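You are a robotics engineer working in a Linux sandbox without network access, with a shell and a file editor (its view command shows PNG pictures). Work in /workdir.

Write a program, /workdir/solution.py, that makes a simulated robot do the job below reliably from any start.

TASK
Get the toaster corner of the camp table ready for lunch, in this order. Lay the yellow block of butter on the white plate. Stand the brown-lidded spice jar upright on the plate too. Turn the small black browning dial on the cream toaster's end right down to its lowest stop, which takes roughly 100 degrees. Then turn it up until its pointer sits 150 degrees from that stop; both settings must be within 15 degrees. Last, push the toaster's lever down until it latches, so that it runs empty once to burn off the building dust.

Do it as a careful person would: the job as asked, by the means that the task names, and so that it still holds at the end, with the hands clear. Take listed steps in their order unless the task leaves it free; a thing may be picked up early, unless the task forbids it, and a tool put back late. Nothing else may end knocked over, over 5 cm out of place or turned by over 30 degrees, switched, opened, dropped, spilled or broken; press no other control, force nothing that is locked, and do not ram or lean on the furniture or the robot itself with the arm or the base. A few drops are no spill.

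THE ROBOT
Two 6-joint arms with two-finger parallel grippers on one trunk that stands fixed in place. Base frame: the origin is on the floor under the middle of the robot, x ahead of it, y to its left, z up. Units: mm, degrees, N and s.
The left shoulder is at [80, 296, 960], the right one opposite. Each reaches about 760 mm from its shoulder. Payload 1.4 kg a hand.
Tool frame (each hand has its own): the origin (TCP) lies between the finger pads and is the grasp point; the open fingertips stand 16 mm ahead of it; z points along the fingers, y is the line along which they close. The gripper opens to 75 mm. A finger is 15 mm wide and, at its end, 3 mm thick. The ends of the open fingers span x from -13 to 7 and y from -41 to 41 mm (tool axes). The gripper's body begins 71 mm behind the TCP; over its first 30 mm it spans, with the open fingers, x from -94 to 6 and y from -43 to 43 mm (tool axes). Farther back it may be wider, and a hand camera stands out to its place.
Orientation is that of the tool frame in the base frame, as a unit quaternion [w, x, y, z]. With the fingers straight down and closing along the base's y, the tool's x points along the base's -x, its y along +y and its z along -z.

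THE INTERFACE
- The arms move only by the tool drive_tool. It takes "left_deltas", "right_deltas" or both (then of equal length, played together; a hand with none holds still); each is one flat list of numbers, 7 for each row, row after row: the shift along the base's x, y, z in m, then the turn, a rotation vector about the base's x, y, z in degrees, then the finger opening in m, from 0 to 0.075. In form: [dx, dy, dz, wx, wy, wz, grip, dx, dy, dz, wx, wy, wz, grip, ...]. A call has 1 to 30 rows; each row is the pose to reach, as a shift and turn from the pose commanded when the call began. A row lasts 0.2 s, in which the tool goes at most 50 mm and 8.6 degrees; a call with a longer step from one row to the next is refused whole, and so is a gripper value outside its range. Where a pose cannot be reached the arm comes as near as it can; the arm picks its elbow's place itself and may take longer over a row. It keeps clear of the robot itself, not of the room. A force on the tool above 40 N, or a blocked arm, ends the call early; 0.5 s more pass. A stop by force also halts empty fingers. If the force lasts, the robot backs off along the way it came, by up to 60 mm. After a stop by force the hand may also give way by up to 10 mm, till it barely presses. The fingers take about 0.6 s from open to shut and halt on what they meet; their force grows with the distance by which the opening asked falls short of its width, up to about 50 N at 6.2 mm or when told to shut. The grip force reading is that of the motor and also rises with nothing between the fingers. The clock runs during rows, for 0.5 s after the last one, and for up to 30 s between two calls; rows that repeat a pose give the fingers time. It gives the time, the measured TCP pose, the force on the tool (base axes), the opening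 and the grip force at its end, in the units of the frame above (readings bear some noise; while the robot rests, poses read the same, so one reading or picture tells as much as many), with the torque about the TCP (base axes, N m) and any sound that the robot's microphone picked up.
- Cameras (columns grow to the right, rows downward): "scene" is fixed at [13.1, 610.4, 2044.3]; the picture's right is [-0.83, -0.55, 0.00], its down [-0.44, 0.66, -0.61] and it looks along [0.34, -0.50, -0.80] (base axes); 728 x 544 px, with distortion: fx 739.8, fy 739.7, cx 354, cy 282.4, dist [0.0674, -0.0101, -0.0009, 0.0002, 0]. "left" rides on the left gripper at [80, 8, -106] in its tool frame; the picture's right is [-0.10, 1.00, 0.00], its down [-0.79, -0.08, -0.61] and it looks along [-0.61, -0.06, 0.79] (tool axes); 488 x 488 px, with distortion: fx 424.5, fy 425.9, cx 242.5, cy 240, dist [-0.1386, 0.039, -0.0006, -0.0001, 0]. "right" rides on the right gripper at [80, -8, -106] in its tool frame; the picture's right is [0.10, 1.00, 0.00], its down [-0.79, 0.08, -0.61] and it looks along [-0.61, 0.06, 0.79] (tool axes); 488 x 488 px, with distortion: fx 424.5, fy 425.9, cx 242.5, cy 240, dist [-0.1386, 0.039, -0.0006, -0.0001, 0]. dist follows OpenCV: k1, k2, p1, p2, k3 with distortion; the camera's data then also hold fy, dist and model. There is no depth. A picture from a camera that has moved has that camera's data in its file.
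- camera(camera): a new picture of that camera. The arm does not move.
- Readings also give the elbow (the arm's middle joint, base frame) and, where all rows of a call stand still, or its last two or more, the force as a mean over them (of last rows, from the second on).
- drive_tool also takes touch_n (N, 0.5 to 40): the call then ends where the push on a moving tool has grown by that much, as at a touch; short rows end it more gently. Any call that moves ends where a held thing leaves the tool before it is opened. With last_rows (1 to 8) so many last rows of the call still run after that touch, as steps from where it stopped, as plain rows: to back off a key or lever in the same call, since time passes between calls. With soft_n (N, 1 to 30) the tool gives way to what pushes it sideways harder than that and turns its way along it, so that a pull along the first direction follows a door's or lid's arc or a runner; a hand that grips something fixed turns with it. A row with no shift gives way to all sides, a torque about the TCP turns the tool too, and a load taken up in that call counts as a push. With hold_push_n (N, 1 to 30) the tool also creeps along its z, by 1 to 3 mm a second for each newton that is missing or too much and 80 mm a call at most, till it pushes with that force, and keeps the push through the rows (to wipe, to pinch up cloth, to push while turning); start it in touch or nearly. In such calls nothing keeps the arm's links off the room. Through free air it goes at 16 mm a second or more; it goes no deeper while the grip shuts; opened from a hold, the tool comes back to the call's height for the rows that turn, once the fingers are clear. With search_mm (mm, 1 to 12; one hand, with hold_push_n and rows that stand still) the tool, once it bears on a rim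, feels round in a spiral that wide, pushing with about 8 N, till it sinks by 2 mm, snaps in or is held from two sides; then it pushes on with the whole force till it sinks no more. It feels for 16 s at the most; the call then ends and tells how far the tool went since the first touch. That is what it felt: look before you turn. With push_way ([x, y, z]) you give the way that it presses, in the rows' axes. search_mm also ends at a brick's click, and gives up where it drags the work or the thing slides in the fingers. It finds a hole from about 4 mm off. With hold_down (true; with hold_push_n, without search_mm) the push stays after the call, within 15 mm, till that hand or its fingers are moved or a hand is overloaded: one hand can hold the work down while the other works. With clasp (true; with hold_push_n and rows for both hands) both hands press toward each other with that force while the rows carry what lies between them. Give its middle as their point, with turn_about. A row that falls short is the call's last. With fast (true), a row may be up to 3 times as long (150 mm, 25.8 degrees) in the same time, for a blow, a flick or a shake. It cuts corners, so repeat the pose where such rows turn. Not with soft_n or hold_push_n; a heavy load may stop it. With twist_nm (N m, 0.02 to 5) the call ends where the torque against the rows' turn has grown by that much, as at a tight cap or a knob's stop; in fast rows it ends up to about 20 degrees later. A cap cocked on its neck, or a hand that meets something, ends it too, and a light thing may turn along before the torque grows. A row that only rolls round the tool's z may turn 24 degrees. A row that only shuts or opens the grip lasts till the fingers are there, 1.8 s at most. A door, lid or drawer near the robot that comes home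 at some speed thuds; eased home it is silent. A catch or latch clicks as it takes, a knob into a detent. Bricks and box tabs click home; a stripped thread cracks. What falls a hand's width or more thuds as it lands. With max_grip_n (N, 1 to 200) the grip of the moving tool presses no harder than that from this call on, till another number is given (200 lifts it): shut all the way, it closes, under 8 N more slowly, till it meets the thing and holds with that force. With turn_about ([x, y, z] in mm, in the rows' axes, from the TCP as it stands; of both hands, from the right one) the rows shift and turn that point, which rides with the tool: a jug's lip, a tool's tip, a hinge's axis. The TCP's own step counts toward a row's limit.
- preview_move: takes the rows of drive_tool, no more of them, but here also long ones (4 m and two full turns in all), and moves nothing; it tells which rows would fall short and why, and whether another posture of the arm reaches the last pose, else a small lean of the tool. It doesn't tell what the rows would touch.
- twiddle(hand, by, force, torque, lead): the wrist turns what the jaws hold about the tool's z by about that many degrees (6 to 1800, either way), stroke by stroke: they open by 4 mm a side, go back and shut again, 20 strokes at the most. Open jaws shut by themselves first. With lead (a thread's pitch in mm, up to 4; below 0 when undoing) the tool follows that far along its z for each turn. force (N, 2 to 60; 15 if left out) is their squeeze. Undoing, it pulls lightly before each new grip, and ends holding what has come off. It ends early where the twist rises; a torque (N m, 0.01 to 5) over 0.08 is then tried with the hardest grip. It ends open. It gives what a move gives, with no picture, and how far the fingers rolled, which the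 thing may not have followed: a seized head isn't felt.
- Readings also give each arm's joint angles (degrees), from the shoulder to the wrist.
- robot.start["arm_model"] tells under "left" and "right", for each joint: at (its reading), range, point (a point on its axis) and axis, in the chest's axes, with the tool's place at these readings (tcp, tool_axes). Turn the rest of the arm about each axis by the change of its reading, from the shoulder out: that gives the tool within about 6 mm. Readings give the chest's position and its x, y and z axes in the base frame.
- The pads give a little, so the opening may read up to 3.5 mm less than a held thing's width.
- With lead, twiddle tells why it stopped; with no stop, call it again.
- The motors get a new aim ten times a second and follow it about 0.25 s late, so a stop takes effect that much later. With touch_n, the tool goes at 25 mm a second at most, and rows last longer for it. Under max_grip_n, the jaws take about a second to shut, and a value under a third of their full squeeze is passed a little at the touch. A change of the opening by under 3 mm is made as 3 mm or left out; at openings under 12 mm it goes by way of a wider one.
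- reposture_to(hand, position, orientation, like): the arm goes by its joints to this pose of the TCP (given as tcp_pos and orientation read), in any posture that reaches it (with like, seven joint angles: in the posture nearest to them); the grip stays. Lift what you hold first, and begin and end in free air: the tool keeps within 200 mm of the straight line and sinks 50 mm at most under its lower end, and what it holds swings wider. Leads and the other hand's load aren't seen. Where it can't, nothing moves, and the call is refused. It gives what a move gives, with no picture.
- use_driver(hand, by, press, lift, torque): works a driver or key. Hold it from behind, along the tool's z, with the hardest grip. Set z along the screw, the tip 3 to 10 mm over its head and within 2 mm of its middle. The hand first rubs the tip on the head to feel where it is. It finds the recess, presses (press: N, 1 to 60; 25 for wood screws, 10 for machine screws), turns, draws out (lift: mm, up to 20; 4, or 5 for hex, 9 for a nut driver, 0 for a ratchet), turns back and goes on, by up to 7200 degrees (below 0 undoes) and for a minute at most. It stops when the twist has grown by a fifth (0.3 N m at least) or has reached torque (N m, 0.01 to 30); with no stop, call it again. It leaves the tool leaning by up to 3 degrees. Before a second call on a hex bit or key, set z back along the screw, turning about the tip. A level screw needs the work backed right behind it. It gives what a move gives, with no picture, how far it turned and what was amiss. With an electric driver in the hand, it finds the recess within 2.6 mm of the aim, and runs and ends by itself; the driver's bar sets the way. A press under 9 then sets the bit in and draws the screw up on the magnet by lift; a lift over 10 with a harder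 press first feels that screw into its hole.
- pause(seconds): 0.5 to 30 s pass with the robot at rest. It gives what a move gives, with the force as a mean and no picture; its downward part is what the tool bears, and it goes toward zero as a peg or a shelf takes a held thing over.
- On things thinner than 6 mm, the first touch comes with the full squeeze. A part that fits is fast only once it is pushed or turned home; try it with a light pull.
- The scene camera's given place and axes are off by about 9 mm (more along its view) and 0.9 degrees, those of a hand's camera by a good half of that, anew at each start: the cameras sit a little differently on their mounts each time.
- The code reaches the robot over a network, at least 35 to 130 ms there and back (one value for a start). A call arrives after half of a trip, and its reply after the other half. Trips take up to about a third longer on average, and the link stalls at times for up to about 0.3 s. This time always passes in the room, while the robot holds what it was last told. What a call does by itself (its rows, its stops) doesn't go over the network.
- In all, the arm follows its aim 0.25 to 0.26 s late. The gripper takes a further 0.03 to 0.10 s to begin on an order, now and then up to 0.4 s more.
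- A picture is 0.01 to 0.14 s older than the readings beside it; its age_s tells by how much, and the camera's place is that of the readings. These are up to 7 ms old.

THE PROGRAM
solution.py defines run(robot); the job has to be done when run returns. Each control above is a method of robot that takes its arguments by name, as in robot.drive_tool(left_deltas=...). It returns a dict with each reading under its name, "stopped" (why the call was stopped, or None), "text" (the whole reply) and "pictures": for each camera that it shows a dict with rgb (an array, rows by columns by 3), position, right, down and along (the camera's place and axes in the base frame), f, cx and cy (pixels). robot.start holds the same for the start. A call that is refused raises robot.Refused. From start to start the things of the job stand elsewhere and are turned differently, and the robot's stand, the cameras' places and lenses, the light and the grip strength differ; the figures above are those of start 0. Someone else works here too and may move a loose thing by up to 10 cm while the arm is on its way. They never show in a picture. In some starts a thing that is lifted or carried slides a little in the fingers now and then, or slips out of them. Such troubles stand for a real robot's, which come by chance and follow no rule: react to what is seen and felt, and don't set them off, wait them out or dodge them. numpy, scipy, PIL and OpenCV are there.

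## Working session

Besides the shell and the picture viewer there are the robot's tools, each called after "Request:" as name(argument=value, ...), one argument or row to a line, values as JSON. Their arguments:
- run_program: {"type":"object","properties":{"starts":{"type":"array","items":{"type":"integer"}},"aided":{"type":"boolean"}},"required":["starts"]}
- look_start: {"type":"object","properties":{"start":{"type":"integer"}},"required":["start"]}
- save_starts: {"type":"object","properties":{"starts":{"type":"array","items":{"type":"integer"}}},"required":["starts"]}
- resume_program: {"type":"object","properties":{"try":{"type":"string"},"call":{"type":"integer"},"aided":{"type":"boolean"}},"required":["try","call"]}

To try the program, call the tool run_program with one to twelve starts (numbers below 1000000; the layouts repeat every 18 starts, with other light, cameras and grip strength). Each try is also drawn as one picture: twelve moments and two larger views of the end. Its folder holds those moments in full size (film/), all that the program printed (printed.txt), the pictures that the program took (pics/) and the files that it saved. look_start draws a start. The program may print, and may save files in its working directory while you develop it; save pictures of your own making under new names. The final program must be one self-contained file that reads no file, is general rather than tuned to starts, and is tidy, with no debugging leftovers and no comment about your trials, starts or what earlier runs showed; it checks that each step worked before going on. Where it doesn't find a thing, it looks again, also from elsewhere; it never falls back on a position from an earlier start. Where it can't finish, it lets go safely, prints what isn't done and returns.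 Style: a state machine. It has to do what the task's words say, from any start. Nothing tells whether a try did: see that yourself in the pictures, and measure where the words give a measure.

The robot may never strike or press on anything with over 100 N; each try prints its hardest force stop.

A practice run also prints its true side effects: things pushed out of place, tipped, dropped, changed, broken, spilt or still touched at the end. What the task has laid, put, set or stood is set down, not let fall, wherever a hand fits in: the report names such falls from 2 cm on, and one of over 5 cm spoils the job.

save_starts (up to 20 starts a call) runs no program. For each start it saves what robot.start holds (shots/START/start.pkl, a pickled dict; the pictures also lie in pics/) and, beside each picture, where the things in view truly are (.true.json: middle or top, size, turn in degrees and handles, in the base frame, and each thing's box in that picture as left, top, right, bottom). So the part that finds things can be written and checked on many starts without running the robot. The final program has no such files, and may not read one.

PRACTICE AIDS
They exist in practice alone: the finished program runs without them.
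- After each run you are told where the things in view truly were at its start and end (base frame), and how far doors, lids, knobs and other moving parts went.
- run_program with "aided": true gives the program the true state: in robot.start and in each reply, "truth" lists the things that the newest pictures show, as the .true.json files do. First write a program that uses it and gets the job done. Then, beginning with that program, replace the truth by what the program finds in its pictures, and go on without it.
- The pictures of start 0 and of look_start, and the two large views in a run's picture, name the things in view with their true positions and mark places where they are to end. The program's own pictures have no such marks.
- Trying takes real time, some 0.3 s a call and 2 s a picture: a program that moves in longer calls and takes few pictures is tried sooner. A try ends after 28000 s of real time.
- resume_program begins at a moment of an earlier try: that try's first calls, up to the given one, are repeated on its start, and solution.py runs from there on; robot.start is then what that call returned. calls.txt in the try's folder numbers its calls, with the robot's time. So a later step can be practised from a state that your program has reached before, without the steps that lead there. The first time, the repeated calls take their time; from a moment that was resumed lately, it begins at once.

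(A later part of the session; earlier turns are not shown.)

View /tmp/c.png

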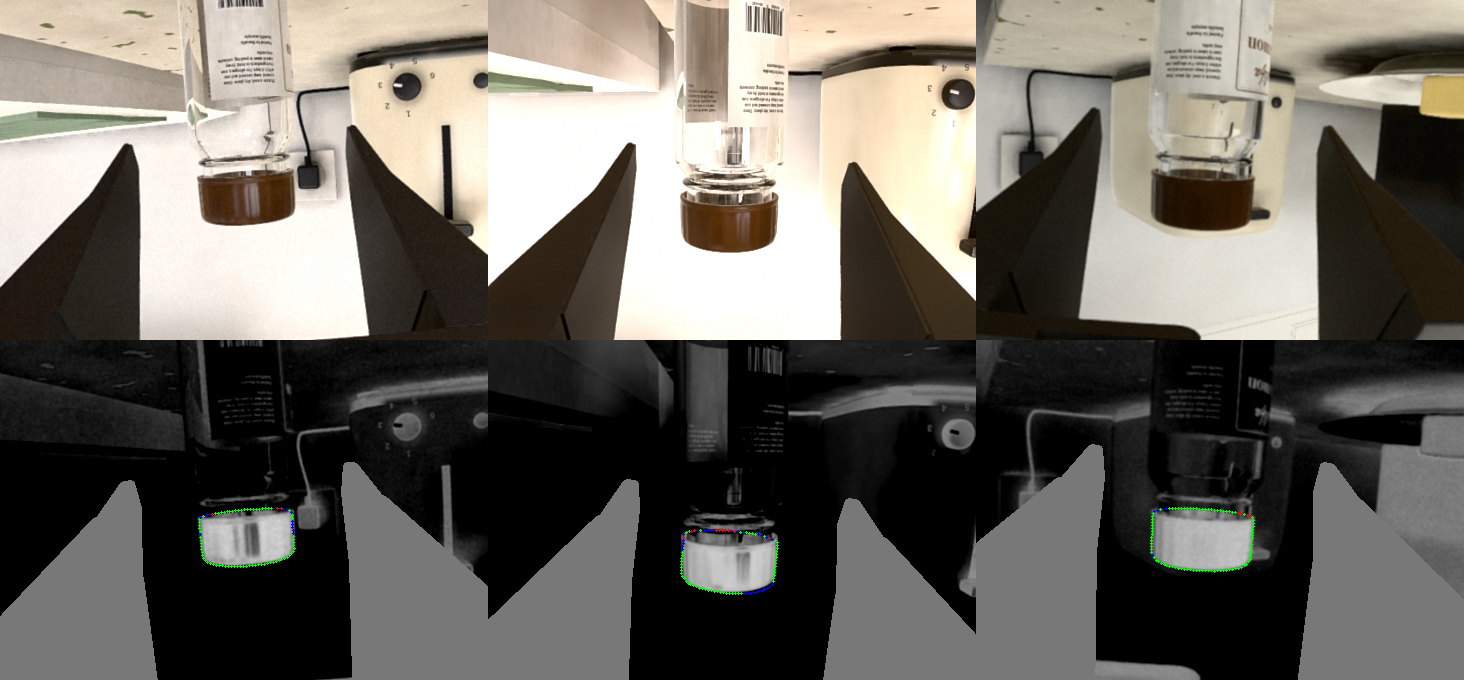

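```bash
cd /workdir; wc -l src/*.py dev/*.py; ls runs | tail -20; cat src/10_head.py
```

```text
   216 src/10_head.py
   174 src/20_vision.py
   248 src/30_arm.py
   171 src/40_plan.py
   413 src/50_job.py
    52 dev/ba.py
    11 dev/common.py
    28 dev/e1.py
    30 dev/e2.py
    27 dev/e3.py
     6 dev/ed.py
    27 dev/handshape.py
    49 dev/kin.py
    17 dev/kin0.py
    36 dev/kin_lib.py
    19 dev/lib.py
    11 dev/mont.py
    17 dev/overlay.py
    52 dev/rec.py
    25 dev/slots.py
    21 dev/slots2.py
    15 dev/summ.py
    12 dev/t_all.py
    12 dev/t_but.py
    15 dev/t_close.py
    10 dev/t_dial.py
    13 dev/t_dial2.py
     9 dev/t_dial3.py
    39 dev/t_finger.py
    12 dev/t_hand.py
    15 dev/t_knob.py
    21 dev/t_lid.py
    11 dev/t_log.py
    11 dev/t_over.py
     9 dev/t_park.py
    15 dev/t_plan.py
    27 dev/t_play.py
     9 dev/t_push.py
    12 dev/t_scene.py
    17 dev/t_shape.py
    18 dev/t_size.py
    21 dev/t_stats.py
    16 dev/t_strokes.py
    38 dev/vis.py
    22 dev/x_base.py
    24 dev/x_lever1.py
    10 dev/x_lever2.py
    11 dev/x_shape.py
  2094 total
005_start3
006_start4
006_start9
007_start9
008_start9
009_start9
010_start9
011_start9
012_start9
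013_start4
013_start7
014_start0
014_start1
014_start2
014_start7
015_start0
016_start1
016_start11
016_start2
016_start6
"""Gets the toaster corner ready: butter and spice jar onto the plate, dial set, lever latched.

The scene camera tells roughly where things are. The hand cameras, calibrated on their own
fingertips, guide the last stretch of each move. Units are mm and degrees, in the base frame.
"""
from contextlib import suppress
from dataclasses import dataclass
from enum import Enum, auto
from functools import cached_property
from itertools import product

import cv2
import numpy as np
from scipy.spatial.transform import Rotation

# ---------------------------------------------------------------------------- geometry

X, Y, Z = np.eye(3)
norm = np.linalg.norm


def turn(vector):
    """The rotation matrix of a rotation vector in degrees; also of a stack of them."""
    vector = np.array(vector, float)
    matrices = Rotation.from_rotvec(vector.reshape(-1, 3), degrees=True).as_matrix()
    return matrices.reshape(vector.shape + (3,))


def turn_vector(matrix):
    return Rotation.from_matrix(np.array(matrix)).as_rotvec(degrees=True)


def about(axis, angle):
    return turn(np.multiply.outer(angle, axis))


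def wrap(angle, period=360.0):
    return (angle + period / 2) % period - period / 2


def bearing(vector):
    return np.degrees(np.arctan2(vector[..., 1], vector[..., 0]))


def lattice(*ranges):
    """All points of a grid, from one list of values for each axis."""
    return np.stack(np.meshgrid(*ranges, indexing="ij"), -1).reshape(-1, len(ranges)).astype(float)


def span(reach, step):
    return np.arange(-(reach // step), reach // step + 1) * step


class Pose:
    """A rigid frame, or a stack of them."""

    def __init__(self, p=(0, 0, 0), R=np.eye(3)):
        shape = np.broadcast_shapes(np.shape(p)[:-1], np.shape(R)[:-2])
        self.p, self.R = p + np.zeros(shape + (3,)), R + np.zeros(shape + (3, 3))

    def __call__(self, points):
        return np.asarray(points) @ self.R.swapaxes(-1, -2) + self.p[..., None, :]

    def __mul__(self, other):
        return Pose((self.R @ other.p[..., None])[..., 0] + self.p, self.R @ other.R)

    def __getitem__(self, index):
        index = index if isinstance(index, tuple) else (index,)
        return Pose(self.p[(*index, slice(None))], self.R[(*index, slice(None), slice(None))])

    def inverse(self):
        return Pose(R=self.R.swapaxes(-1, -2)) * Pose(-self.p)

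    def shifted(self, shift):
        return Pose(self.p + shift, self.R)

    def backed(self, distance):
        """Drawn back along its own z."""
        return self.shifted(-distance * self.R[..., 2])

    def nudged(self, step):
        """Shifted by step[:3] and turned about its own origin by step[3:]."""
        return Pose(self.p + step[..., :3], turn(step[..., 3:]) @ self.R)

    def step_to(self, other):
        return np.concatenate([other.p - self.p, turn_vector(other.R @ self.R.swapaxes(-1, -2))], -1)

    @property
    def yaw(self):
        return bearing(self.R[..., 0])


def line(*poses, pace=15.0):
    """Poses along straight legs through the given ones, about pace mm or pace / 5 degrees apart."""
    legs = []
    for start, end in zip(poses, poses[1:]):
        step = start.step_to(end)
        count = int(max(norm(step[:3]), 5 * norm(step[3:])) / pace) + 1
        legs.append(start.nudged(np.linspace(step / count, step, count)))
    return Pose(np.vstack([leg.p for leg in legs]), np.vstack([leg.R for leg in legs]))


def pointing(heading, pitch):
    """The hand's orientation with the fingers pitched down from level and closing sideways."""
    return about(Z, heading) @ about(Y, np.add(pitch, 90.0))


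def box(low, high, bevel=0.0):
    """The corners of a box, with its edges bevelled."""
    low, high = np.array(low, float), np.array(high, float)
    insets = bevel * (1 - np.eye(3)) if bevel else [np.zeros(3)]
    return np.array([c for d in insets for c in product(*zip(low + d, high - d))])


def drum(axis, rings, centre=(0, 0, 0), count=28):
    """Points on a round body about a coordinate axis; rings are (place on the axis, radius)."""
    a = np.arange(count) * 2 * np.pi / count
    points = np.vstack([np.c_[np.full(count, h), r * np.cos(a), r * np.sin(a)] for h, r in rings])
    return np.roll(points, axis, axis=1) + centre


@dataclass(frozen=True)
class Solid:
    """A box from low to high; with two coordinates, a ring about z from (radius, z) to (radius, z)."""
    low: tuple
    high: tuple
    rounding: float = 0.0

    def distance(self, points):
        if len(self.low) == 2:
            points = np.stack([np.hypot(points[..., 0], points[..., 1]), points[..., 2]], -1)
        gaps = np.maximum(self.low - points, points - self.high) + self.rounding
        return norm(np.maximum(gaps, 0), axis=-1) + np.minimum(gaps.max(-1), 0) - self.rounding


# ---------------------------------------------------------------------------- the things

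@dataclass(frozen=True, eq=False)
class Model:
    """Convex parts that stand out from their surroundings in one of a View's colour maps."""
    parts: list
    colour: str
    contrast: float     # a clear edge has at least this step in the colour map
    margin: float       # how far inside and outside the outline the coarse search looks
    agreement: float = 0.65     # the share of the outline in sight that must lie on edges

    @cached_property
    def middle(self):
        return np.vstack(self.parts).mean(0)


@dataclass(frozen=True, eq=False)
class Thing:
    """Its frame has z up and its origin on the table: under its middle, or under the toaster's dial."""
    name: str
    model: Model
    solids: list
    yaws: tuple = (0,)          # the turns that look different
    grips: Pose = None          # the ways to hold it
    width: float = 0.0          # between the fingers
    squeeze: float = 0.0        # N
    skin: np.ndarray = None     # points on its surface that must clear other things


TABLE_Z = 880.0
WORK_LOW, WORK_HIGH = (280.0, -340.0), (780.0, 340.0)
WELL_HEIGHT, WELL_RADIUS = 6.0, 75.0
DIAL = Pose((0, 0, 38))
DIAL_DEPTH, DIAL_WIDTH = 10.3, 23.0
LEVER_KNOB = Solid((-27.3, 13.5, 152.4), (-5.0, 46.5, 162.0))
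LEVER_TRAVEL = 76.0

PANEL_PARTS = [drum(0, [(-DIAL_DEPTH, 10.2), (1 - DIAL_DEPTH, 11.2), (0, 11.5)], DIAL.p),
               drum(0, [(-3.7, 5.6), (-3, 6.3), (0, 6.3)], DIAL.p + 60 * Y),
               box((-1.1, 26.5, 72.3), (-1, 33.5, 150))]
LEVER_PART = box(LEVER_KNOB.low, LEVER_KNOB.high, bevel=1.8)
SLOT_PARTS = [box((51.2, y, 189.9), (216.5, y + 30, 190)) for y in (-12.6, 43.2)]
TOASTER_END = Model(PANEL_PARTS + [LEVER_PART], "dark", 0.3, 3.0)
PANEL = Model(PANEL_PARTS, "dark", 0.3, 3.0)

TABLE = Solid((-300, -1000, -400), (600, 1000, 0))
CASE = Solid((0, -55, -30), (270, 115, 190), rounding=28.0)
MICROWAVE = Solid((-275, 350, 0), (200, 900, 278))
MICROWAVE_CONTROLS = Solid((-320, 385, 50), (-270, 900, 230))
COUNTER = Solid((-330, -1500, -400), (600, -290, 35))


def grips_at(places, headings, pitches):
    place, heading, pitch = lattice(range(len(places)), headings, pitches).T
    return Pose(np.array(places, float)[place.astype(int)], pointing(heading, pitch))


FURNITURE = Thing("furniture", None, [TABLE, MICROWAVE, MICROWAVE_CONTROLS, COUNTER])
TOASTER = Thing("toaster", Model(SLOT_PARTS + [LEVER_PART], "dark", 0.5, 5.0, 0.5), [CASE], yaws=(-6, 0, 6))
LEVER = Thing("lever", Model([LEVER_PART], "dark", 0.3, 3.0), [LEVER_KNOB])
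PLATE = Thing("plate", Model([drum(2, [(23, 134), (25, 134)], count=72)], "bright", 0.06, 6.0, 0.4),
              [Solid((-100, 0), (100, WELL_HEIGHT)), Solid((88, 0), (135, 25))])
BUTTER = Thing("butter", Model([box((-50, -27.5, 0), (50, 27.5, 36), bevel=2.2)], "yellow", 0.12, 5.0, 0.4),
               [Solid((-50, -27.5, 0), (50, 27.5, 36))], yaws=tuple(range(0, 180, 10)),
               grips=grips_at([(x, 0, 25) for x in (-17, -6, 6, 17)], (-10, 0, 10, 170, 180, 190),
                              (40, 45, 50, 57, 65, 75, 87)), width=55.0, squeeze=5.0,
               skin=lattice(span(50, 25), span(27.5, 27.5), (0, 36)))
JAR = Thing("jar", Model([drum(2, [(85.5, 18.6), (101, 18.6), (102.5, 17.2)])], "brown", 0.12, 4.0, 0.58),
            [Solid((-21.5, 0), (21.5, 103))],
            grips=grips_at([(0, 0, 66)], range(0, 360, 15), range(30, 91, 10)), width=43.0, squeeze=15.0,
            skin=drum(2, [(0, 21.5), (30, 21.5), (103, 21.5)], count=10))

# Points of a finger in the tool frame, as (x, distance from the pad's face, z).
FINGERTIP = [(7, 0, 16), (7, 2.8, 16), (-4.1, 0, 16), (-4.1, 2.8, 16), (5.6, 0, -6), (5.6, 8, -6), (-22.3, 0, -6)]
FINGER_ROOT = [(6, 0, -3), (6, 8, -3), (-21, 0, -3), (-97, 0, -49), (-97, 0, -86), (7, 0, -86), (7, 30, -62)]


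def finger_pair(points, opening):
    return [(np.array(points, float) + opening / 2 * Y) * [1, side, 1] for side in (1, -1)]
```

```bash
cd /workdir; cat src/20_vision.py
```

```text
# ---------------------------------------------------------------------------- seeing

def sample(image, pixels):
    """The image's values at rows of sub-pixel places; nan outside it."""
    return cv2.remap(image, np.asarray(pixels, np.float32), None, cv2.INTER_LINEAR,
                     borderMode=cv2.BORDER_CONSTANT, borderValue=np.nan)


def camera_of(picture):
    u, _, vt = np.linalg.svd(np.c_[picture["right"], picture["down"], picture["along"]])
    return Pose(picture["position"], u @ vt)


class View:
    """One picture, seen from a camera pose and balanced on a given white or else on the table top."""

    def __init__(self, picture, camera, white=None):
        self.camera = camera
        self.focal = np.array([picture["f"], picture.get("fy", picture["f"])])
        self.centre = np.array([picture["cx"], picture["cy"]])
        self.lens = picture.get("dist", np.zeros(5))
        rgb = cv2.GaussianBlur(np.asarray(picture["rgb"], np.float32), (0, 0), 0.7)
        self.white = self._table_colour(rgb) if white is None else white
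        self.rgb = rgb / self.white
        self.hidden = np.zeros(rgb.shape[:2], np.uint8)

    def project(self, points):
        q = (points - self.camera.p) @ self.camera.R
        depth = np.maximum(q[..., 2], 1.0)
        x, y = q[..., 0] / depth, q[..., 1] / depth
        r2 = np.minimum(x * x + y * y, 1.5)
        k1, k2, p1, p2, k3 = self.lens
        gain = 1 + r2 * (k1 + r2 * (k2 + r2 * k3))
        return np.stack([x * gain + 2 * p1 * x * y + p2 * (r2 + 2 * x * x),
                         y * gain + 2 * p2 * x * y + p1 * (r2 + 2 * y * y)], -1) * self.focal + self.centre

    def _table_colour(self, rgb):
        spots = self.project(lattice(np.arange(380, 900, 6), np.arange(-270, 270, 6), [TABLE_Z]))
        spots = spots[((spots > 0) & (spots < np.array(rgb.shape[1::-1]) - 1)).all(1)].astype(int)
        for colours in (rgb[spots[:, 1], spots[:, 0]], rgb[::4, ::4].reshape(-1, 3)):
            pale = colours[(colours.min(1) > 0.62 * colours.max(1)) & (colours.mean(1) > 90)]
            if len(pale) > 300:
                level = pale.mean(1, keepdims=True)
                return np.median(pale / level, axis=0) * np.median(level)
        return np.full(3, 170, np.float32)

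    def hide(self, bodies):
        """Leaves what lies behind these convex bodies out of all fits."""
        for points in bodies:
            hull = cv2.convexHull(self.project(points).astype(np.int32))
            cv2.fillConvexPoly(self.hidden, hull, 1)
            cv2.polylines(self.hidden, [hull], True, 1, 5)

    @cached_property
    def colours(self):
        r, g, b = cv2.split(self.rgb)
        return {"bright": (r + g + b) / 3, "dark": -(r + g + b) / 3, "brown": 1.6 * (r - g - 0.15 * b),
                "yellow": (g - b - abs(r - g)) / (np.maximum(r, g) + 0.15)}

    def colour(self, name):
        return np.where(self.hidden, np.nan, self.colours[name]).astype(np.float32)

    def outline(self, model, pose, spacing):
        """Points along the model's silhouette, in its own frame, and their outward normals in the picture."""
        points, tangents = [], []
        for part in model.parts:
            pixels = self.project(pose(part))
            first = cv2.convexHull(pixels.astype(np.float32), returnPoints=False)[:, 0]
            second = np.roll(first, -1)
            marks = np.r_[0, np.cumsum(norm(pixels[second] - pixels[first], axis=1) + 1e-6)]
            count = int(np.clip(marks[-1] / spacing, 16, 600 / spacing))
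            places = np.interp((np.arange(count) + 0.5) * marks[-1] / count, marks, np.arange(len(marks)))
            side = places.astype(int)
            tangents.append(part[second[side]] - part[first[side]])
            points.append(part[first[side]] + tangents[-1] * (places - side)[:, None])
        points, tangents = np.vstack(points), np.vstack(tangents)
        run = self.project(pose(points + 0.01 * tangents)) - self.project(pose(points))
        return points, run[:, ::-1] * [1, -1] / (norm(run, axis=1, keepdims=True) + 1e-9)

    def search(self, model, places, turns):
        """The pose, of all places and turns, whose outline shows the most contrast."""
        image, best, best_score = self.colour(model.colour), None, 0.0
        for R in turns:
            spots = places
            if model.colour in ("yellow", "brown"):
                middles = self.project(places + R @ model.middle)
                spots = places[~(sample(image, middles[None])[0] < model.contrast)]
            if len(spots):
                points, normals = self.outline(model, Pose(np.median(spots, axis=0), R), 8.0)
                outward = model.margin * normals @ self.camera.R.T[:2]
                inside, outside = (sample(image, self.project(spots[:, None] + points @ R.T + way * outward))
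                                   for way in (-1, 1))
                scores = np.nan_to_num(np.clip((inside - outside) / model.contrast, -1, 1.3)).mean(1)
                if scores.max() > best_score:
                    best, best_score = Pose(spots[scores.argmax()], R), scores.max()
        return best

    def edges(self, model, pose, reach):
        """Outline points in sight, their normals, and how far out the nearest clear edge lies (nan: none)."""
        points, normals = self.outline(model, pose, 3.0)
        offsets = span(reach + 2, 0.5)
        rays = self.project(pose(points))[:, None] + normals[:, None] * offsets[:, None]
        profiles = sample(self.colour(model.colour), rays)
        in_sight = np.isfinite(profiles).all(1)
        steps, offsets = (profiles[:, :-6] - profiles[:, 6:])[in_sight], offsets[3:-3]
        crests = (steps[:, 1:-1] >= np.maximum(steps[:, :-2], steps[:, 2:])) * steps[:, 1:-1]
        peak = 1 + (crests * (1 - 0.5 * (offsets[1:-1] / reach) ** 2)).argmax(1)
        before, at, after = (steps[np.arange(len(steps)), peak + k] for k in (-1, 0, 1))
        clear = (at > 0.4 * model.contrast) & (at >= before) & (at >= after)
        distance = offsets[peak] + 0.25 * (before - after) / np.minimum(before - 2 * at + after, -1e-6)
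        return points[in_sight], normals[in_sight], np.where(clear, distance, np.nan)

    def fit(self, model, prior, leeway):
        """Draws the outline onto the edges; leeway is how far each of six freedoms may stray from prior."""
        scale = self.focal[0] / norm(prior.p - self.camera.p)
        stiffness, step = (1.5 / np.array(leeway, float)) ** 2, np.zeros(6)
        for reach in np.round(np.linspace(max(1.5 * model.margin * scale, 4), 3, 6)):
            points, normals, distance = self.edges(model, prior.nudged(step), reach)
            clear = np.isfinite(distance)
            points, normals = points[clear], normals[clear]
            targets = self.project(prior.nudged(step)(points)) + normals * distance[clear, None]
            for _ in range(3):
                trials = prior.nudged(step + 0.01 * np.eye(7, 6, -1))
                offs = ((self.project(trials(points)) - targets) * normals).sum(-1)
                slopes = (offs[1:] - offs[0]) / 0.01
                weighted = slopes / (1 + (3 * offs[0] / reach) ** 2)
                step -= np.linalg.solve(weighted @ slopes.T + np.diag(stiffness), weighted @ offs[0] + stiffness * step)
        return prior.nudged(step)

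    def match(self, model, pose):
        """The share of the outline that is in sight, and the share of that which lies on edges."""
        distance = self.edges(model, pose, 3.0)[2]
        return len(distance) / len(self.outline(model, pose, 3.0)[0]), (abs(distance) < 1.5).sum() / (len(distance) + 1)

    def locate(self, model, places, turns, leeway, in_sight=0.35):
        """The model's pose, or None unless enough of its outline is in sight and lies on edges."""
        rough = self.search(model, places, turns)
        if rough is None:
            return None
        pose = self.fit(model, rough, leeway)
        seen, matched = self.match(model, pose)
        return pose if seen >= in_sight and matched >= model.agreement + 0.3 * (1 - seen) else None

    def find_near(self, model, expected, reach, leeway, yaws=(0,), in_sight=0.35):
        """Looks for the model within reach of where it is expected, across the line of sight."""
        across = span(reach, max(0.7 * model.margin, reach / 25))
        places = expected.p + lattice(across, across, [0]) @ self.camera.R.T
        return self.locate(model, places, about(Z, yaws) @ expected.R, leeway, in_sight)

    def find_on_table(self, thing, leeway):
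        """Looks for a thing all over the table; its pose is as the fit gives it, not set on the table."""
        places = lattice(*(np.arange(low, high, 5) for low, high in zip(WORK_LOW, WORK_HIGH)), [TABLE_Z])
        return self.locate(thing.model, places, about(Z, thing.yaws), leeway, 0.45)

    def slid_to(self, height, model, pose):
        """The pose moved along the line of sight until it stands upright at this height."""
        ray = pose([model.middle])[0] - self.camera.p
        middle = self.camera.p + ray * (height + model.middle[2] - self.camera.p[2]) / ray[2]
        upright = about(Z, pose.yaw)
        return Pose(middle - upright @ model.middle, upright)

    def pointer(self, toaster):
        """The angle of the dial's white mark, clockwise from the top as seen from outside, or None."""
        angles = np.arange(0, 360, 2.0)
        mark = lattice([-DIAL_DEPTH], (-0.5, 0, 0.5), np.arange(4.0, 9.0, 0.5))
        spots = (toaster * DIAL * Pose(R=about(X, angles)))(mark)
        levels = np.nan_to_num(sample(self.colour("bright"), self.project(spots))).mean(1)
        floor = np.median(levels)
        if levels.max() - floor < 0.15:
            return None
        near = abs(wrap(angles - angles[levels.argmax()])) < 25
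        weights = near * np.maximum(levels - (levels.max() + floor) / 2, 0)
        return bearing(weights @ about(Z, angles)[..., 0])
```

```bash
cd /workdir; cat src/30_arm.py
```

```text
# ---------------------------------------------------------------------------- the arms

SIDES = {"right": 1.0, "left": -1.0}
JOINT_RANGES = np.array([[-148, 173], [-88, 118], [2, 175], [-88, 88], [2, 178], [-110, 110]])
UPPER_ARM, FOREARM, FOREARM_BEND, WRIST_LINK = 264.0, 252.2, 13.76, 74.0
WRIST_TO_TCP = Pose((44, 0, 166.3))
JOINT_PLAY = np.array([0.17, 0.7, 0.5, 0.42, 0.27, 0.25])   # how far friction lets a joint trail its aim
ELBOW_JERK = 0.8        # the elbow sticks, then slips by about this much
PARKED = np.array([0, -40, 128, 76, 90, 0.0])
LOOKOUT = np.array([0, -40, 104, 84, 90, 0.0])
WIDE = 75.0
EMPTY_GAP = 20.0        # fingers closer than this hold neither the butter nor the jar
ROOM_ENOUGH = 25.0

# The right hand with its camera as spheres in the tool frame: x, y, z, radius. The left one is its mirror image.
HAND = np.vstack([np.c_[lattice((-80, -44, -8), span(30, 30), [-74]), np.full(9, 15)],
                  np.c_[lattice([-44], [0], (-110, -140, -170, -195)), np.full(4, 31)],
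                  [(85, -8, -115, 16), (55, -6, -117, 9), (25, -4, -117, 9)]])
# A finger's surface as (x, distance from the pad's face, z), from the tip back.
FINGER_SKIN = np.array([(7, 1.5, 16), (-4, 1.5, 16), (6, 0, -6), (6, 8, -6), (-22, 0, -6),
                        (6, 0, -30), (6, 16, -30), (-22, 12, -30), (-42, 0, -28), (-70, 0, -43), (-96, 0, -48),
                        *lattice((6, -20, -45, -70, -95), [23], (-50, -66))])
# Toward its tip a finger is placed more exactly than the rest of the arm, so its clearance counts for more.
FINGER_WEIGHTS = np.interp(FINGER_SKIN[:, 2], (-50, -6), (1.2, 2.5))
CONTACT_STRAIN = 1.5    # degrees; a joint that gives way by this much shows that the hand has met something


def shoulder_of(side):
    return np.array([60, -300 * side, 960])


def links(side, joints):
    """The frames of the elbow, the forearm's end, the wrist centre and the TCP."""
    q1, q2, q3, q4, q5, q6 = np.moveaxis(joints, -1, 0)
    shoulder = Pose(shoulder_of(side), about(Z, side * q1)) * Pose(20 * X, about(Y, q2 - 90))
    elbow = shoulder * Pose(UPPER_ARM * X, about(Y, q3 - FOREARM_BEND))
    forearm = elbow * Pose(FOREARM * X, about(Y, q4 + FOREARM_BEND))
    wrist = forearm * Pose(WRIST_LINK * X)
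    hand = wrist * Pose(R=pointing(side * (90 - q5), 0) @ about(Z, side * q6))
    return elbow, forearm, wrist, hand * WRIST_TO_TCP


def forward(side, joints):
    return links(side, joints)[-1]


def solve(side, tcp):
    """The joint angles for TCP poses, and how much reach is to spare (below zero: out of reach)."""
    wrist = (tcp * WRIST_TO_TCP.inverse()).p - shoulder_of(side)
    heading = bearing(wrist)
    R = about(Z, -heading) @ tcp.R
    pitch = np.arctan2(-R[..., 2, 2], R[..., 0, 2])
    swing = np.degrees(np.arcsin(np.clip(R[..., 1, 2], -1, 1)))
    roll = bearing((about(Y, -90.0) @ about(Z, -swing) @ about(Y, -np.degrees(pitch)) @ R)[..., 0])
    out = np.hypot(wrist[..., 0], wrist[..., 1]) - 20 - WRIST_LINK * np.cos(pitch)
    down = -wrist[..., 2] - WRIST_LINK * np.sin(pitch)
    stretch = np.hypot(out, down)
    bend = np.arccos(np.clip((stretch ** 2 - UPPER_ARM ** 2 - FOREARM ** 2) / (2 * UPPER_ARM * FOREARM), -1, 1))
    lift = np.arctan2(down, out) - np.arctan2(FOREARM * np.sin(bend), UPPER_ARM + FOREARM * np.cos(bend))
    lift, bend, pitch = np.degrees([lift, bend, pitch])
    joints = np.stack([side * heading, lift + 90, bend + FOREARM_BEND, pitch - lift - bend - FOREARM_BEND,
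                       90 - side * swing, side * roll], -1)
    to_stops = np.minimum(joints - JOINT_RANGES[:, 0], JOINT_RANGES[:, 1] - joints).min(-1)
    return joints, np.minimum(UPPER_ARM + FOREARM - stretch, 3 * to_stops)


def spheres(side, joints):
    """The arm and hand without the fingers, as centres and radii."""
    elbow, forearm, wrist, tcp = links(side, joints)
    centres = [elbow(lattice(np.linspace(0, FOREARM, 7), [0], [0])), forearm([40 * X]),
               wrist([0 * Z, 35 * Z, 70 * Z]), tcp(HAND[:, :3] * [1, side, 1])]
    return np.concatenate(centres, -2), np.r_[np.full(7, 42), np.full(4, 34), HAND[:, 3]]


def distance_to(world, points):
    """From each point to the nearest solid of the things in the world, a dict of their poses."""
    nearest = np.full(points.shape[:-1], np.inf)
    for thing, pose in world.items():
        local = (points - pose.p) @ pose.R
        for solid in thing.solids:
            nearest = np.minimum(nearest, solid.distance(local))
    return nearest


class Trouble(Exception):
    """A step went wrong; the state machine decides how to go on."""


class Arm:
    """One arm. Its methods take true poses; error is what the cameras found the readings to be off by."""

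    def __init__(self, robot, name):
        self.robot, self.name, self.side = robot, name, SIDES[name]
        self.error = np.zeros(6)
        self.opening = WIDE
        self.slack = np.zeros(6)        # where each joint's aim stands within its play
        self._take(robot.start)
        self.aim = self.joints
        self.given_mount = self.read.inverse() * camera_of(robot.start["pictures"][name])
        self.mount = None               # the camera's pose in the tool frame, once found
        self.white = None               # the table's colour in this camera's first, wide view

    def _take(self, reply):
        self.reply = reply
        w, x, y, z = reply[f"{self.name}_orientation"]
        self.read = Pose(reply[f"{self.name}_tcp_pos"], Rotation.from_quat([x, y, z, w]).as_matrix())

    @property
    def joints(self):
        return solve(self.side, self.read)[0]

    @property
    def strain(self):
        """How far the joints' aims lie beyond them, apart from their play: the mark of a load."""
        return self.aim - self.joints - self.slack

    @property
    def pose(self):
        return self.read.nudged(self.error)

    @property
    def gap(self):
        return self.reply[f"{self.name}_opening"]

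    def solve(self, poses):
        return solve(self.side, poses.nudged(-self.error))

    def room(self, joints, world, opening=WIDE, tips=True):
        """The clearance of the arm from the world at these joint angles, with or without the fingertips."""
        centres, radii = spheres(self.side, joints)
        first = 0 if tips else 2
        fingers = forward(self.side, joints).nudged(self.error)(np.vstack(finger_pair(FINGER_SKIN[first:], opening)))
        return np.minimum((distance_to(world, centres + self.error[:3]) - radii).min(-1),
                          (np.tile(FINGER_WEIGHTS[first:], 2) * distance_to(world, fingers)).min(-1))

    def rate(self, poses, world, opening=WIDE, tips=True, doubt=0.0):
        """For a stack of poses, the lesser of the reach to spare and the clearance beyond doubt."""
        joints, rating = self.solve(poses)
        within = rating > 0
        if within.any():
            rating[within] = np.minimum(rating[within], self.room(joints[within], world, opening, tips) - doubt)
        return np.minimum(rating, ROOM_ENOUGH)

    def follow(self, path, more_strain=0.0, **options):
        """Drives the joints along a path, leading each by its play, its strain and any more that is foreseen."""
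        path = np.atleast_2d(path)
        slacks, slack = [], self.slack
        for step in np.diff(path, axis=0, prepend=[self.joints]):
            slack = np.clip(slack + 6 * step, -JOINT_PLAY, JOINT_PLAY)
            slacks.append(slack)
        aims = path + slacks + self.strain + more_strain
        for first in range(0, len(path), 30):
            rows = forward(self.side, self.aim).step_to(forward(self.side, aims[first:first + 30]))
            rows = np.c_[rows[:, :3] / 1000, rows[:, 3:], np.full(len(rows), self.opening / 1000)]
            self._take(self.robot.drive_tool(**{f"{self.name}_deltas": rows.ravel().tolist()}, **options))
            if self.reply["stopped"]:
                self.aim, self.slack = self.joints, np.zeros(6)
                raise Trouble(f"the {self.name} arm was stopped: {self.reply['stopped']}")
            self.aim, self.slack = aims[first + len(rows) - 1], slacks[first + len(rows) - 1]

    def glide(self, *poses, pace=15.0, **options):
        """Moves the hand along straight legs."""
        joints, spare = self.solve(line(self.pose, *poses, pace=pace))
        if spare[-1] < 0:
            raise Trouble(f"the {self.name} arm cannot reach there")
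        self.follow(joints, **options)

    def settle(self, pose, within=3.0, **options):
        """Goes to a pose and corrects until the readings agree with it, sparing the elbow small steps."""
        free = self.strain
        for _ in range(4):
            off = self.pose.step_to(pose)
            if norm(off[:3]) < within and norm(off[3:]) < 3:
                return
            if norm(off) > 10 or abs(self.solve(pose)[0] - self.joints)[2] > ELBOW_JERK:
                self.glide(pose, **options)
            else:
                slopes = self.read.step_to(forward(self.side, self.joints + 0.01 * np.diag([1, 1, 0, 1, 1, 1]))) / 0.01
                self.follow(self.joints + np.linalg.lstsq(slopes.T, off, rcond=0.01)[0])
            if (abs(self.strain) - abs(free)).max() > CONTACT_STRAIN:
                raise Trouble(f"the {self.name} hand has met something")

    def back_off(self, distance):
        """Draws the hand back along its fingers and a little up, if it can."""
        joints, spare = self.solve(line(self.pose, self.pose.backed(distance).shifted(10 * Z), pace=10.0))
        if spare.min() > 0:
            self.follow(joints)

    def set_fingers(self, opening, squeeze=200, **options):
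        self.opening = opening
        self.follow([self.joints] * (2 if opening else 8), max_grip_n=squeeze, **options)

    def view(self):
        """A new picture from the hand's camera, with the fingers left out."""
        picture = self.robot.camera(camera=self.name)["pictures"][self.name]
        self.read = camera_of(picture) * self.given_mount.inverse()
        if self.mount is None and self.gap > 60:
            self.mount = self._find_mount(View(picture, self.pose * self.given_mount, self.white))
        view = View(picture, self.pose * (self.mount or self.given_mount), self.white)
        self.white = view.white
        view.hide(self.pose(part) for points in (FINGERTIP, FINGER_ROOT) for part in finger_pair(points, self.gap))
        return view

    def _find_mount(self, view):
        tips = Model(finger_pair(FINGERTIP, self.gap), "dark", 0.25, 1.5)
        places = self.pose.p + lattice(span(15, 1), span(15, 1), span(15, 3)) @ view.camera.R.T
        hand = view.fit(tips, view.search(tips, places, [self.pose.R]) or self.pose, (4, 4, 4, 0.4, 0.4, 0.4))
        view.hide(hand(part) for part in finger_pair(FINGER_ROOT, self.gap))
        return hand.inverse() * view.camera if view.match(tips, hand)[1] > 0.85 else None

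    def correct(self, seen, true):
        """Takes in that the hand's camera saw a thing at one pose which truly has another."""
        self.error = self.read.step_to(true * seen.inverse() * self.pose)

    def bodies(self):
        """Convex bodies that cover the arm and its fingers."""
        centres, radii = spheres(self.side, self.joints)
        ball = drum(2, [(-1, 0.5), (0, 1.15), (1, 0.5)], count=8)
        return ([centre + self.error[:3] + (radius + 10) * ball for centre, radius in zip(centres, radii)]
                + [self.pose(np.vstack(finger_pair(FINGER_SKIN, self.gap + 10)))])

    def joint_line(self, *stops):
        legs = [np.linspace(a, b, int(abs(b - a).sum() / 4.5) + 2)[1:] for a, b in zip(stops, stops[1:])]
        return np.vstack(legs)

    def travel(self, goal, world):
        """Takes the empty hand to these joint angles by a way that keeps clear of the world."""
        self.aim = self.joints + self.slack + np.clip(self.strain, -1, 1)   # a free hand bears no load
        ends = np.array([self.joints, goal])
        start_room, goal_room = self.room(ends, world, self.opening)
        needed = min(start_room - 2, max(goal_room - 2, 0), ROOM_ENOUGH)
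        for vias in [[]] + [[via] for via in sorted(self.waypoints(ends), key=lambda v: abs(ends - v).sum())]:
            path = self.joint_line(self.joints, *vias, goal)
            if self.room(path, world, self.opening).min() >= needed:
                return self.follow(path)
        raise Trouble(f"the {self.name} arm finds no clear way")

    def waypoints(self, ends):
        """Postures nearer to the shoulder or higher than the ends of a way and its middle."""
        found = []
        for joints in (*ends, ends.mean(0), PARKED):
            out, up = lattice((0, -50, -110, -180), (0, 50, 110)).T
            tcp = forward(self.side, joints)
            vias, spare = solve(self.side, tcp.shifted(np.c_[out, 0 * out, up] @ about(Z, self.side * joints[0]).T))
            found.extend(vias[spare > 10])
        return found
```

```bash
cd /workdir; cat src/40_plan.py
```

```text
# ---------------------------------------------------------------------------- planning

HOVER = 75.0            # how far back from a grip the hand stops to look
CARRY_HEIGHT = 43.0     # of a carried thing's foot above the table
ROOM_GOOD = 11.0
TIP_GAP = 1.5           # between the fingertips and the case, at the dial
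DIAL_OPENING = 38.0
LEVER_SPOT = np.array([-14.5, 30.0, 162.0])     # where the lever is pressed
BUTTER_OFFSET = 28.0    # from the middle of the plate, to leave room for the jar


def without(world, thing):
    return {other: pose for other, pose in world.items() if other is not thing}


@dataclass
class Transfer:
    """Which arm takes a thing where, with what grip (the hand's pose in the thing's frame)."""
    arm: Arm
    thing: Thing
    grip: Pose
    goal: Pose
    rating: float


def lifted(pose, height=CARRY_HEIGHT):
    return pose.shifted((TABLE_Z + height - pose.p[..., 2:]) * Z)


def carry_way(arm, world, thing, grip, start, goal):
    """The best way for a held thing from start to above its goal, as its rating and its stops."""
    rest = without(world, thing)
    across = np.cross(Z, goal.p - start.p) / max(norm(goal.p - start.p), 1.0)
    best = -np.inf, None
    for height, aside in product((CARRY_HEIGHT, 70.0, 130.0), (0, 45, -45, 90, -90, 140, -140)):
        first, last = lifted(start, height), lifted(goal, height)
        step = first.step_to(last)
        stops = [first, first.nudged(step / 2).shifted(aside * across), last, lifted(goal)]
        way = line(*stops[:3], pace=25.0)
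        rating = min(arm.rate(way * grip, rest, thing.width).min(), 1.5 * distance_to(rest, way(thing.skin)).min())
        rating -= 0.02 * abs(aside) + 0.2 * (height - CARRY_HEIGHT)
        if rating > best[0]:
            best = rating, stops
        if best[0] > ROOM_ENOUGH - 6:
            break
    return best


def rate_holds(arm, world, poses, grips):
    """For each pose of a thing and each grip, the room that the arm has on its way in."""
    hands = poses[..., None] * grips
    rating = arm.rate(hands, world)
    for back in np.linspace(0, HOVER, 4)[1:]:
        usable = rating > 0
        rating[usable] = np.minimum(rating[usable], arm.rate(hands[usable].backed(back), world, doubt=back / 15))
    return rating


def plan_transfer(arms, world, thing, grips, goals, merits, leads_on=lambda plan: True):
    """The transfer to one of the goals that leaves the most room, or None; merits rank the goals."""
    start, options = world[thing], []
    ease = -0.15 * norm(grips.p[:, :2], axis=1) - 3 * grips.R[:, 2, 2]
    for arm in arms:
        pick = rate_holds(arm, world, start, grips)
        if pick.max() > 0:
            place = rate_holds(arm, without(world, thing), goals, grips)
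            rating = np.minimum(pick, place)
            bonus = 0.1 * (pick + place) + ease + (merits - 0.03 * abs(wrap(goals.yaw - start.yaw)))[:, None]
            for k, g in enumerate(np.where(rating > 0, rating + bonus, -np.inf).argmax(1)):
                if rating[k, g] > 0:
                    options.append((Transfer(arm, thing, grips[g], goals[k], rating[k, g]), bonus[k, g]))
    best, best_score = None, -np.inf
    for plan, bonus in sorted(options, key=lambda option: -option[0].rating - option[1])[:30]:
        if plan.rating + bonus > best_score:
            plan.rating = min(plan.rating, carry_way(plan.arm, world, thing, plan.grip, start, plan.goal)[0] + 4)
            if plan.rating > 0 and plan.rating + bonus > best_score and leads_on(plan):
                best, best_score = plan, plan.rating + bonus
    return best


def table_goals(world, thing):
    """Free poses for a thing on the table, and their merits."""
    x, y, yaw = lattice((-225, -180, -135, -90), range(-190, 111, 50), range(0, 360, 20)).T
    spots = world[FURNITURE] * Pose(np.c_[x, y, 0 * x], about(Z, yaw))
    spots = spots[distance_to(without(world, thing), spots(thing.skin * [1, 1, 0] + 24 * Z)).min(-1) > 20]
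    return spots, -0.015 * (norm(spots.p - world[thing].p, axis=1) + 2 * norm(spots.p - world[PLATE].p, axis=1))


def plan_relay(arms, world, thing, goals, merits):
    """A transfer to a free spot on the table from where the thing goes on to the goals more easily."""
    rest, grips = without(world, thing), thing.grips
    spots, nearness = table_goals(world, thing)
    onward = np.max([np.minimum(rate_holds(arm, rest, spots, grips), rate_holds(arm, rest, goals, grips).max(0)).max(1)
                     for arm in arms], axis=0)
    good = onward > ROOM_GOOD
    if not good.any():
        return None

    def leads_on(plan):
        second = plan_transfer(arms, {**world, thing: plan.goal}, thing, grips, goals, merits)
        return second is not None and second.rating > ROOM_GOOD

    return plan_transfer(arms, world, thing, grips, spots[good], (0.7 * onward + nearness)[good], leads_on)


def plan_serving(arms, world, thing):
    """The next transfer that gets a thing toward its place on the plate."""
    goals, merits = plate_goals(world, thing)
    plan = plan_transfer(arms, world, thing, thing.grips, goals, merits)
    if plan is None or plan.rating < ROOM_GOOD:
        relay = plan_relay(arms, world, thing, goals, merits)
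        if relay and (plan is None or relay.rating > plan.rating + 3):
            return relay
    return plan


def plate_goals(world, thing):
    """Poses for a thing in the plate's well, and their merits."""
    well = world[PLATE].p + WELL_HEIGHT * Z
    if thing is BUTTER:
        yaw, side = lattice(range(0, 360, 10), (-1, 1)).T
        turns = about(Z, yaw)
        away = side[:, None] * turns[..., 1]
        to_jar = world[JAR].p - well
        return Pose(well + BUTTER_OFFSET * away, turns), -4 * away @ to_jar / max(norm(to_jar), 1.0)
    return Pose(roomiest_spot(world)[0], about(Z, np.arange(0, 360, 15))), np.zeros(24)


def roomiest_spot(world):
    """The place in the plate's well that is farthest from the butter and the rim, and how far."""
    offsets = lattice(span(56, 4), span(56, 4), [0])
    spots = world[PLATE].p + WELL_HEIGHT * Z + offsets
    free = np.minimum(distance_to({BUTTER: world[BUTTER]}, spots + 15 * Z), WELL_RADIUS - norm(offsets, axis=1))
    return spots[free.argmax()], free.max()


def dial_hold(toaster, tilt, swing):
    """The hand at the dial, tilted off its axis and swung about it, the fingertips just short of the case."""
    R = pointing(0, tilt)
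    hold = Pose((-TIP_GAP, 0, -4) - R @ FINGERTIP[2], R)
    return toaster * DIAL * Pose(R=about(X, swing)) * hold


def plan_strokes(arms, world):
    """The arm, the tilt and the range of swings that turn the dial farthest in one stroke, or None."""
    toaster, swings = world[TOASTER], span(90, 2.5)
    best, best_score = None, 0.0
    for arm, tilt, room in product(arms, range(20, 48, 2), (2, 4, 6, 8, 11)):
        free = arm.rate(dial_hold(toaster, tilt, swings), world, DIAL_OPENING, tips=False) > room
        for run in np.split(swings[free], np.flatnonzero(np.diff(swings[free]) > 3) + 1):
            score = np.interp(np.ptp(run), (12, 24, 45), (0, 20, 27)) + room - 0.1 * tilt if len(run) > 5 else 0.0
            if score > best_score:
                best, best_score = (arm, tilt, run[0], run[-1]), score
    return best


def plan_push(arms, world):
    """The arm, its pose for a look at the toaster's end and that with its fingertips on the lever, or None."""
    toaster = world[TOASTER]
    heading, pitch = lattice(span(40, 5), np.arange(5, 41, 2.5)).T
    R = pointing(heading, pitch)
    hands = toaster * Pose(LEVER_SPOT - R @ FINGERTIP[0], R)
    forearm = WRIST_TO_TCP.shifted(WRIST_LINK * Z)
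    looks = hands.shifted(8 * Z) * forearm.inverse() * Pose(R=about(Y, 20.0)) * forearm
    ways = hands[:, None].shifted(np.outer(np.linspace(-LEVER_TRAVEL, 8, 5), Z))
    ratings = np.array([np.minimum(arm.rate(ways, without(world, LEVER), 0.0, tips=False).min(1),
                                   arm.rate(looks, world, doubt=5.0)) for arm in arms])
    which, best = np.unravel_index((ratings - 0.1 * abs(heading) + 0.2 * pitch).argmax(), ratings.shape)
    return (arms[which], looks[best], hands[best]) if ratings[which, best] > 0 else None
```

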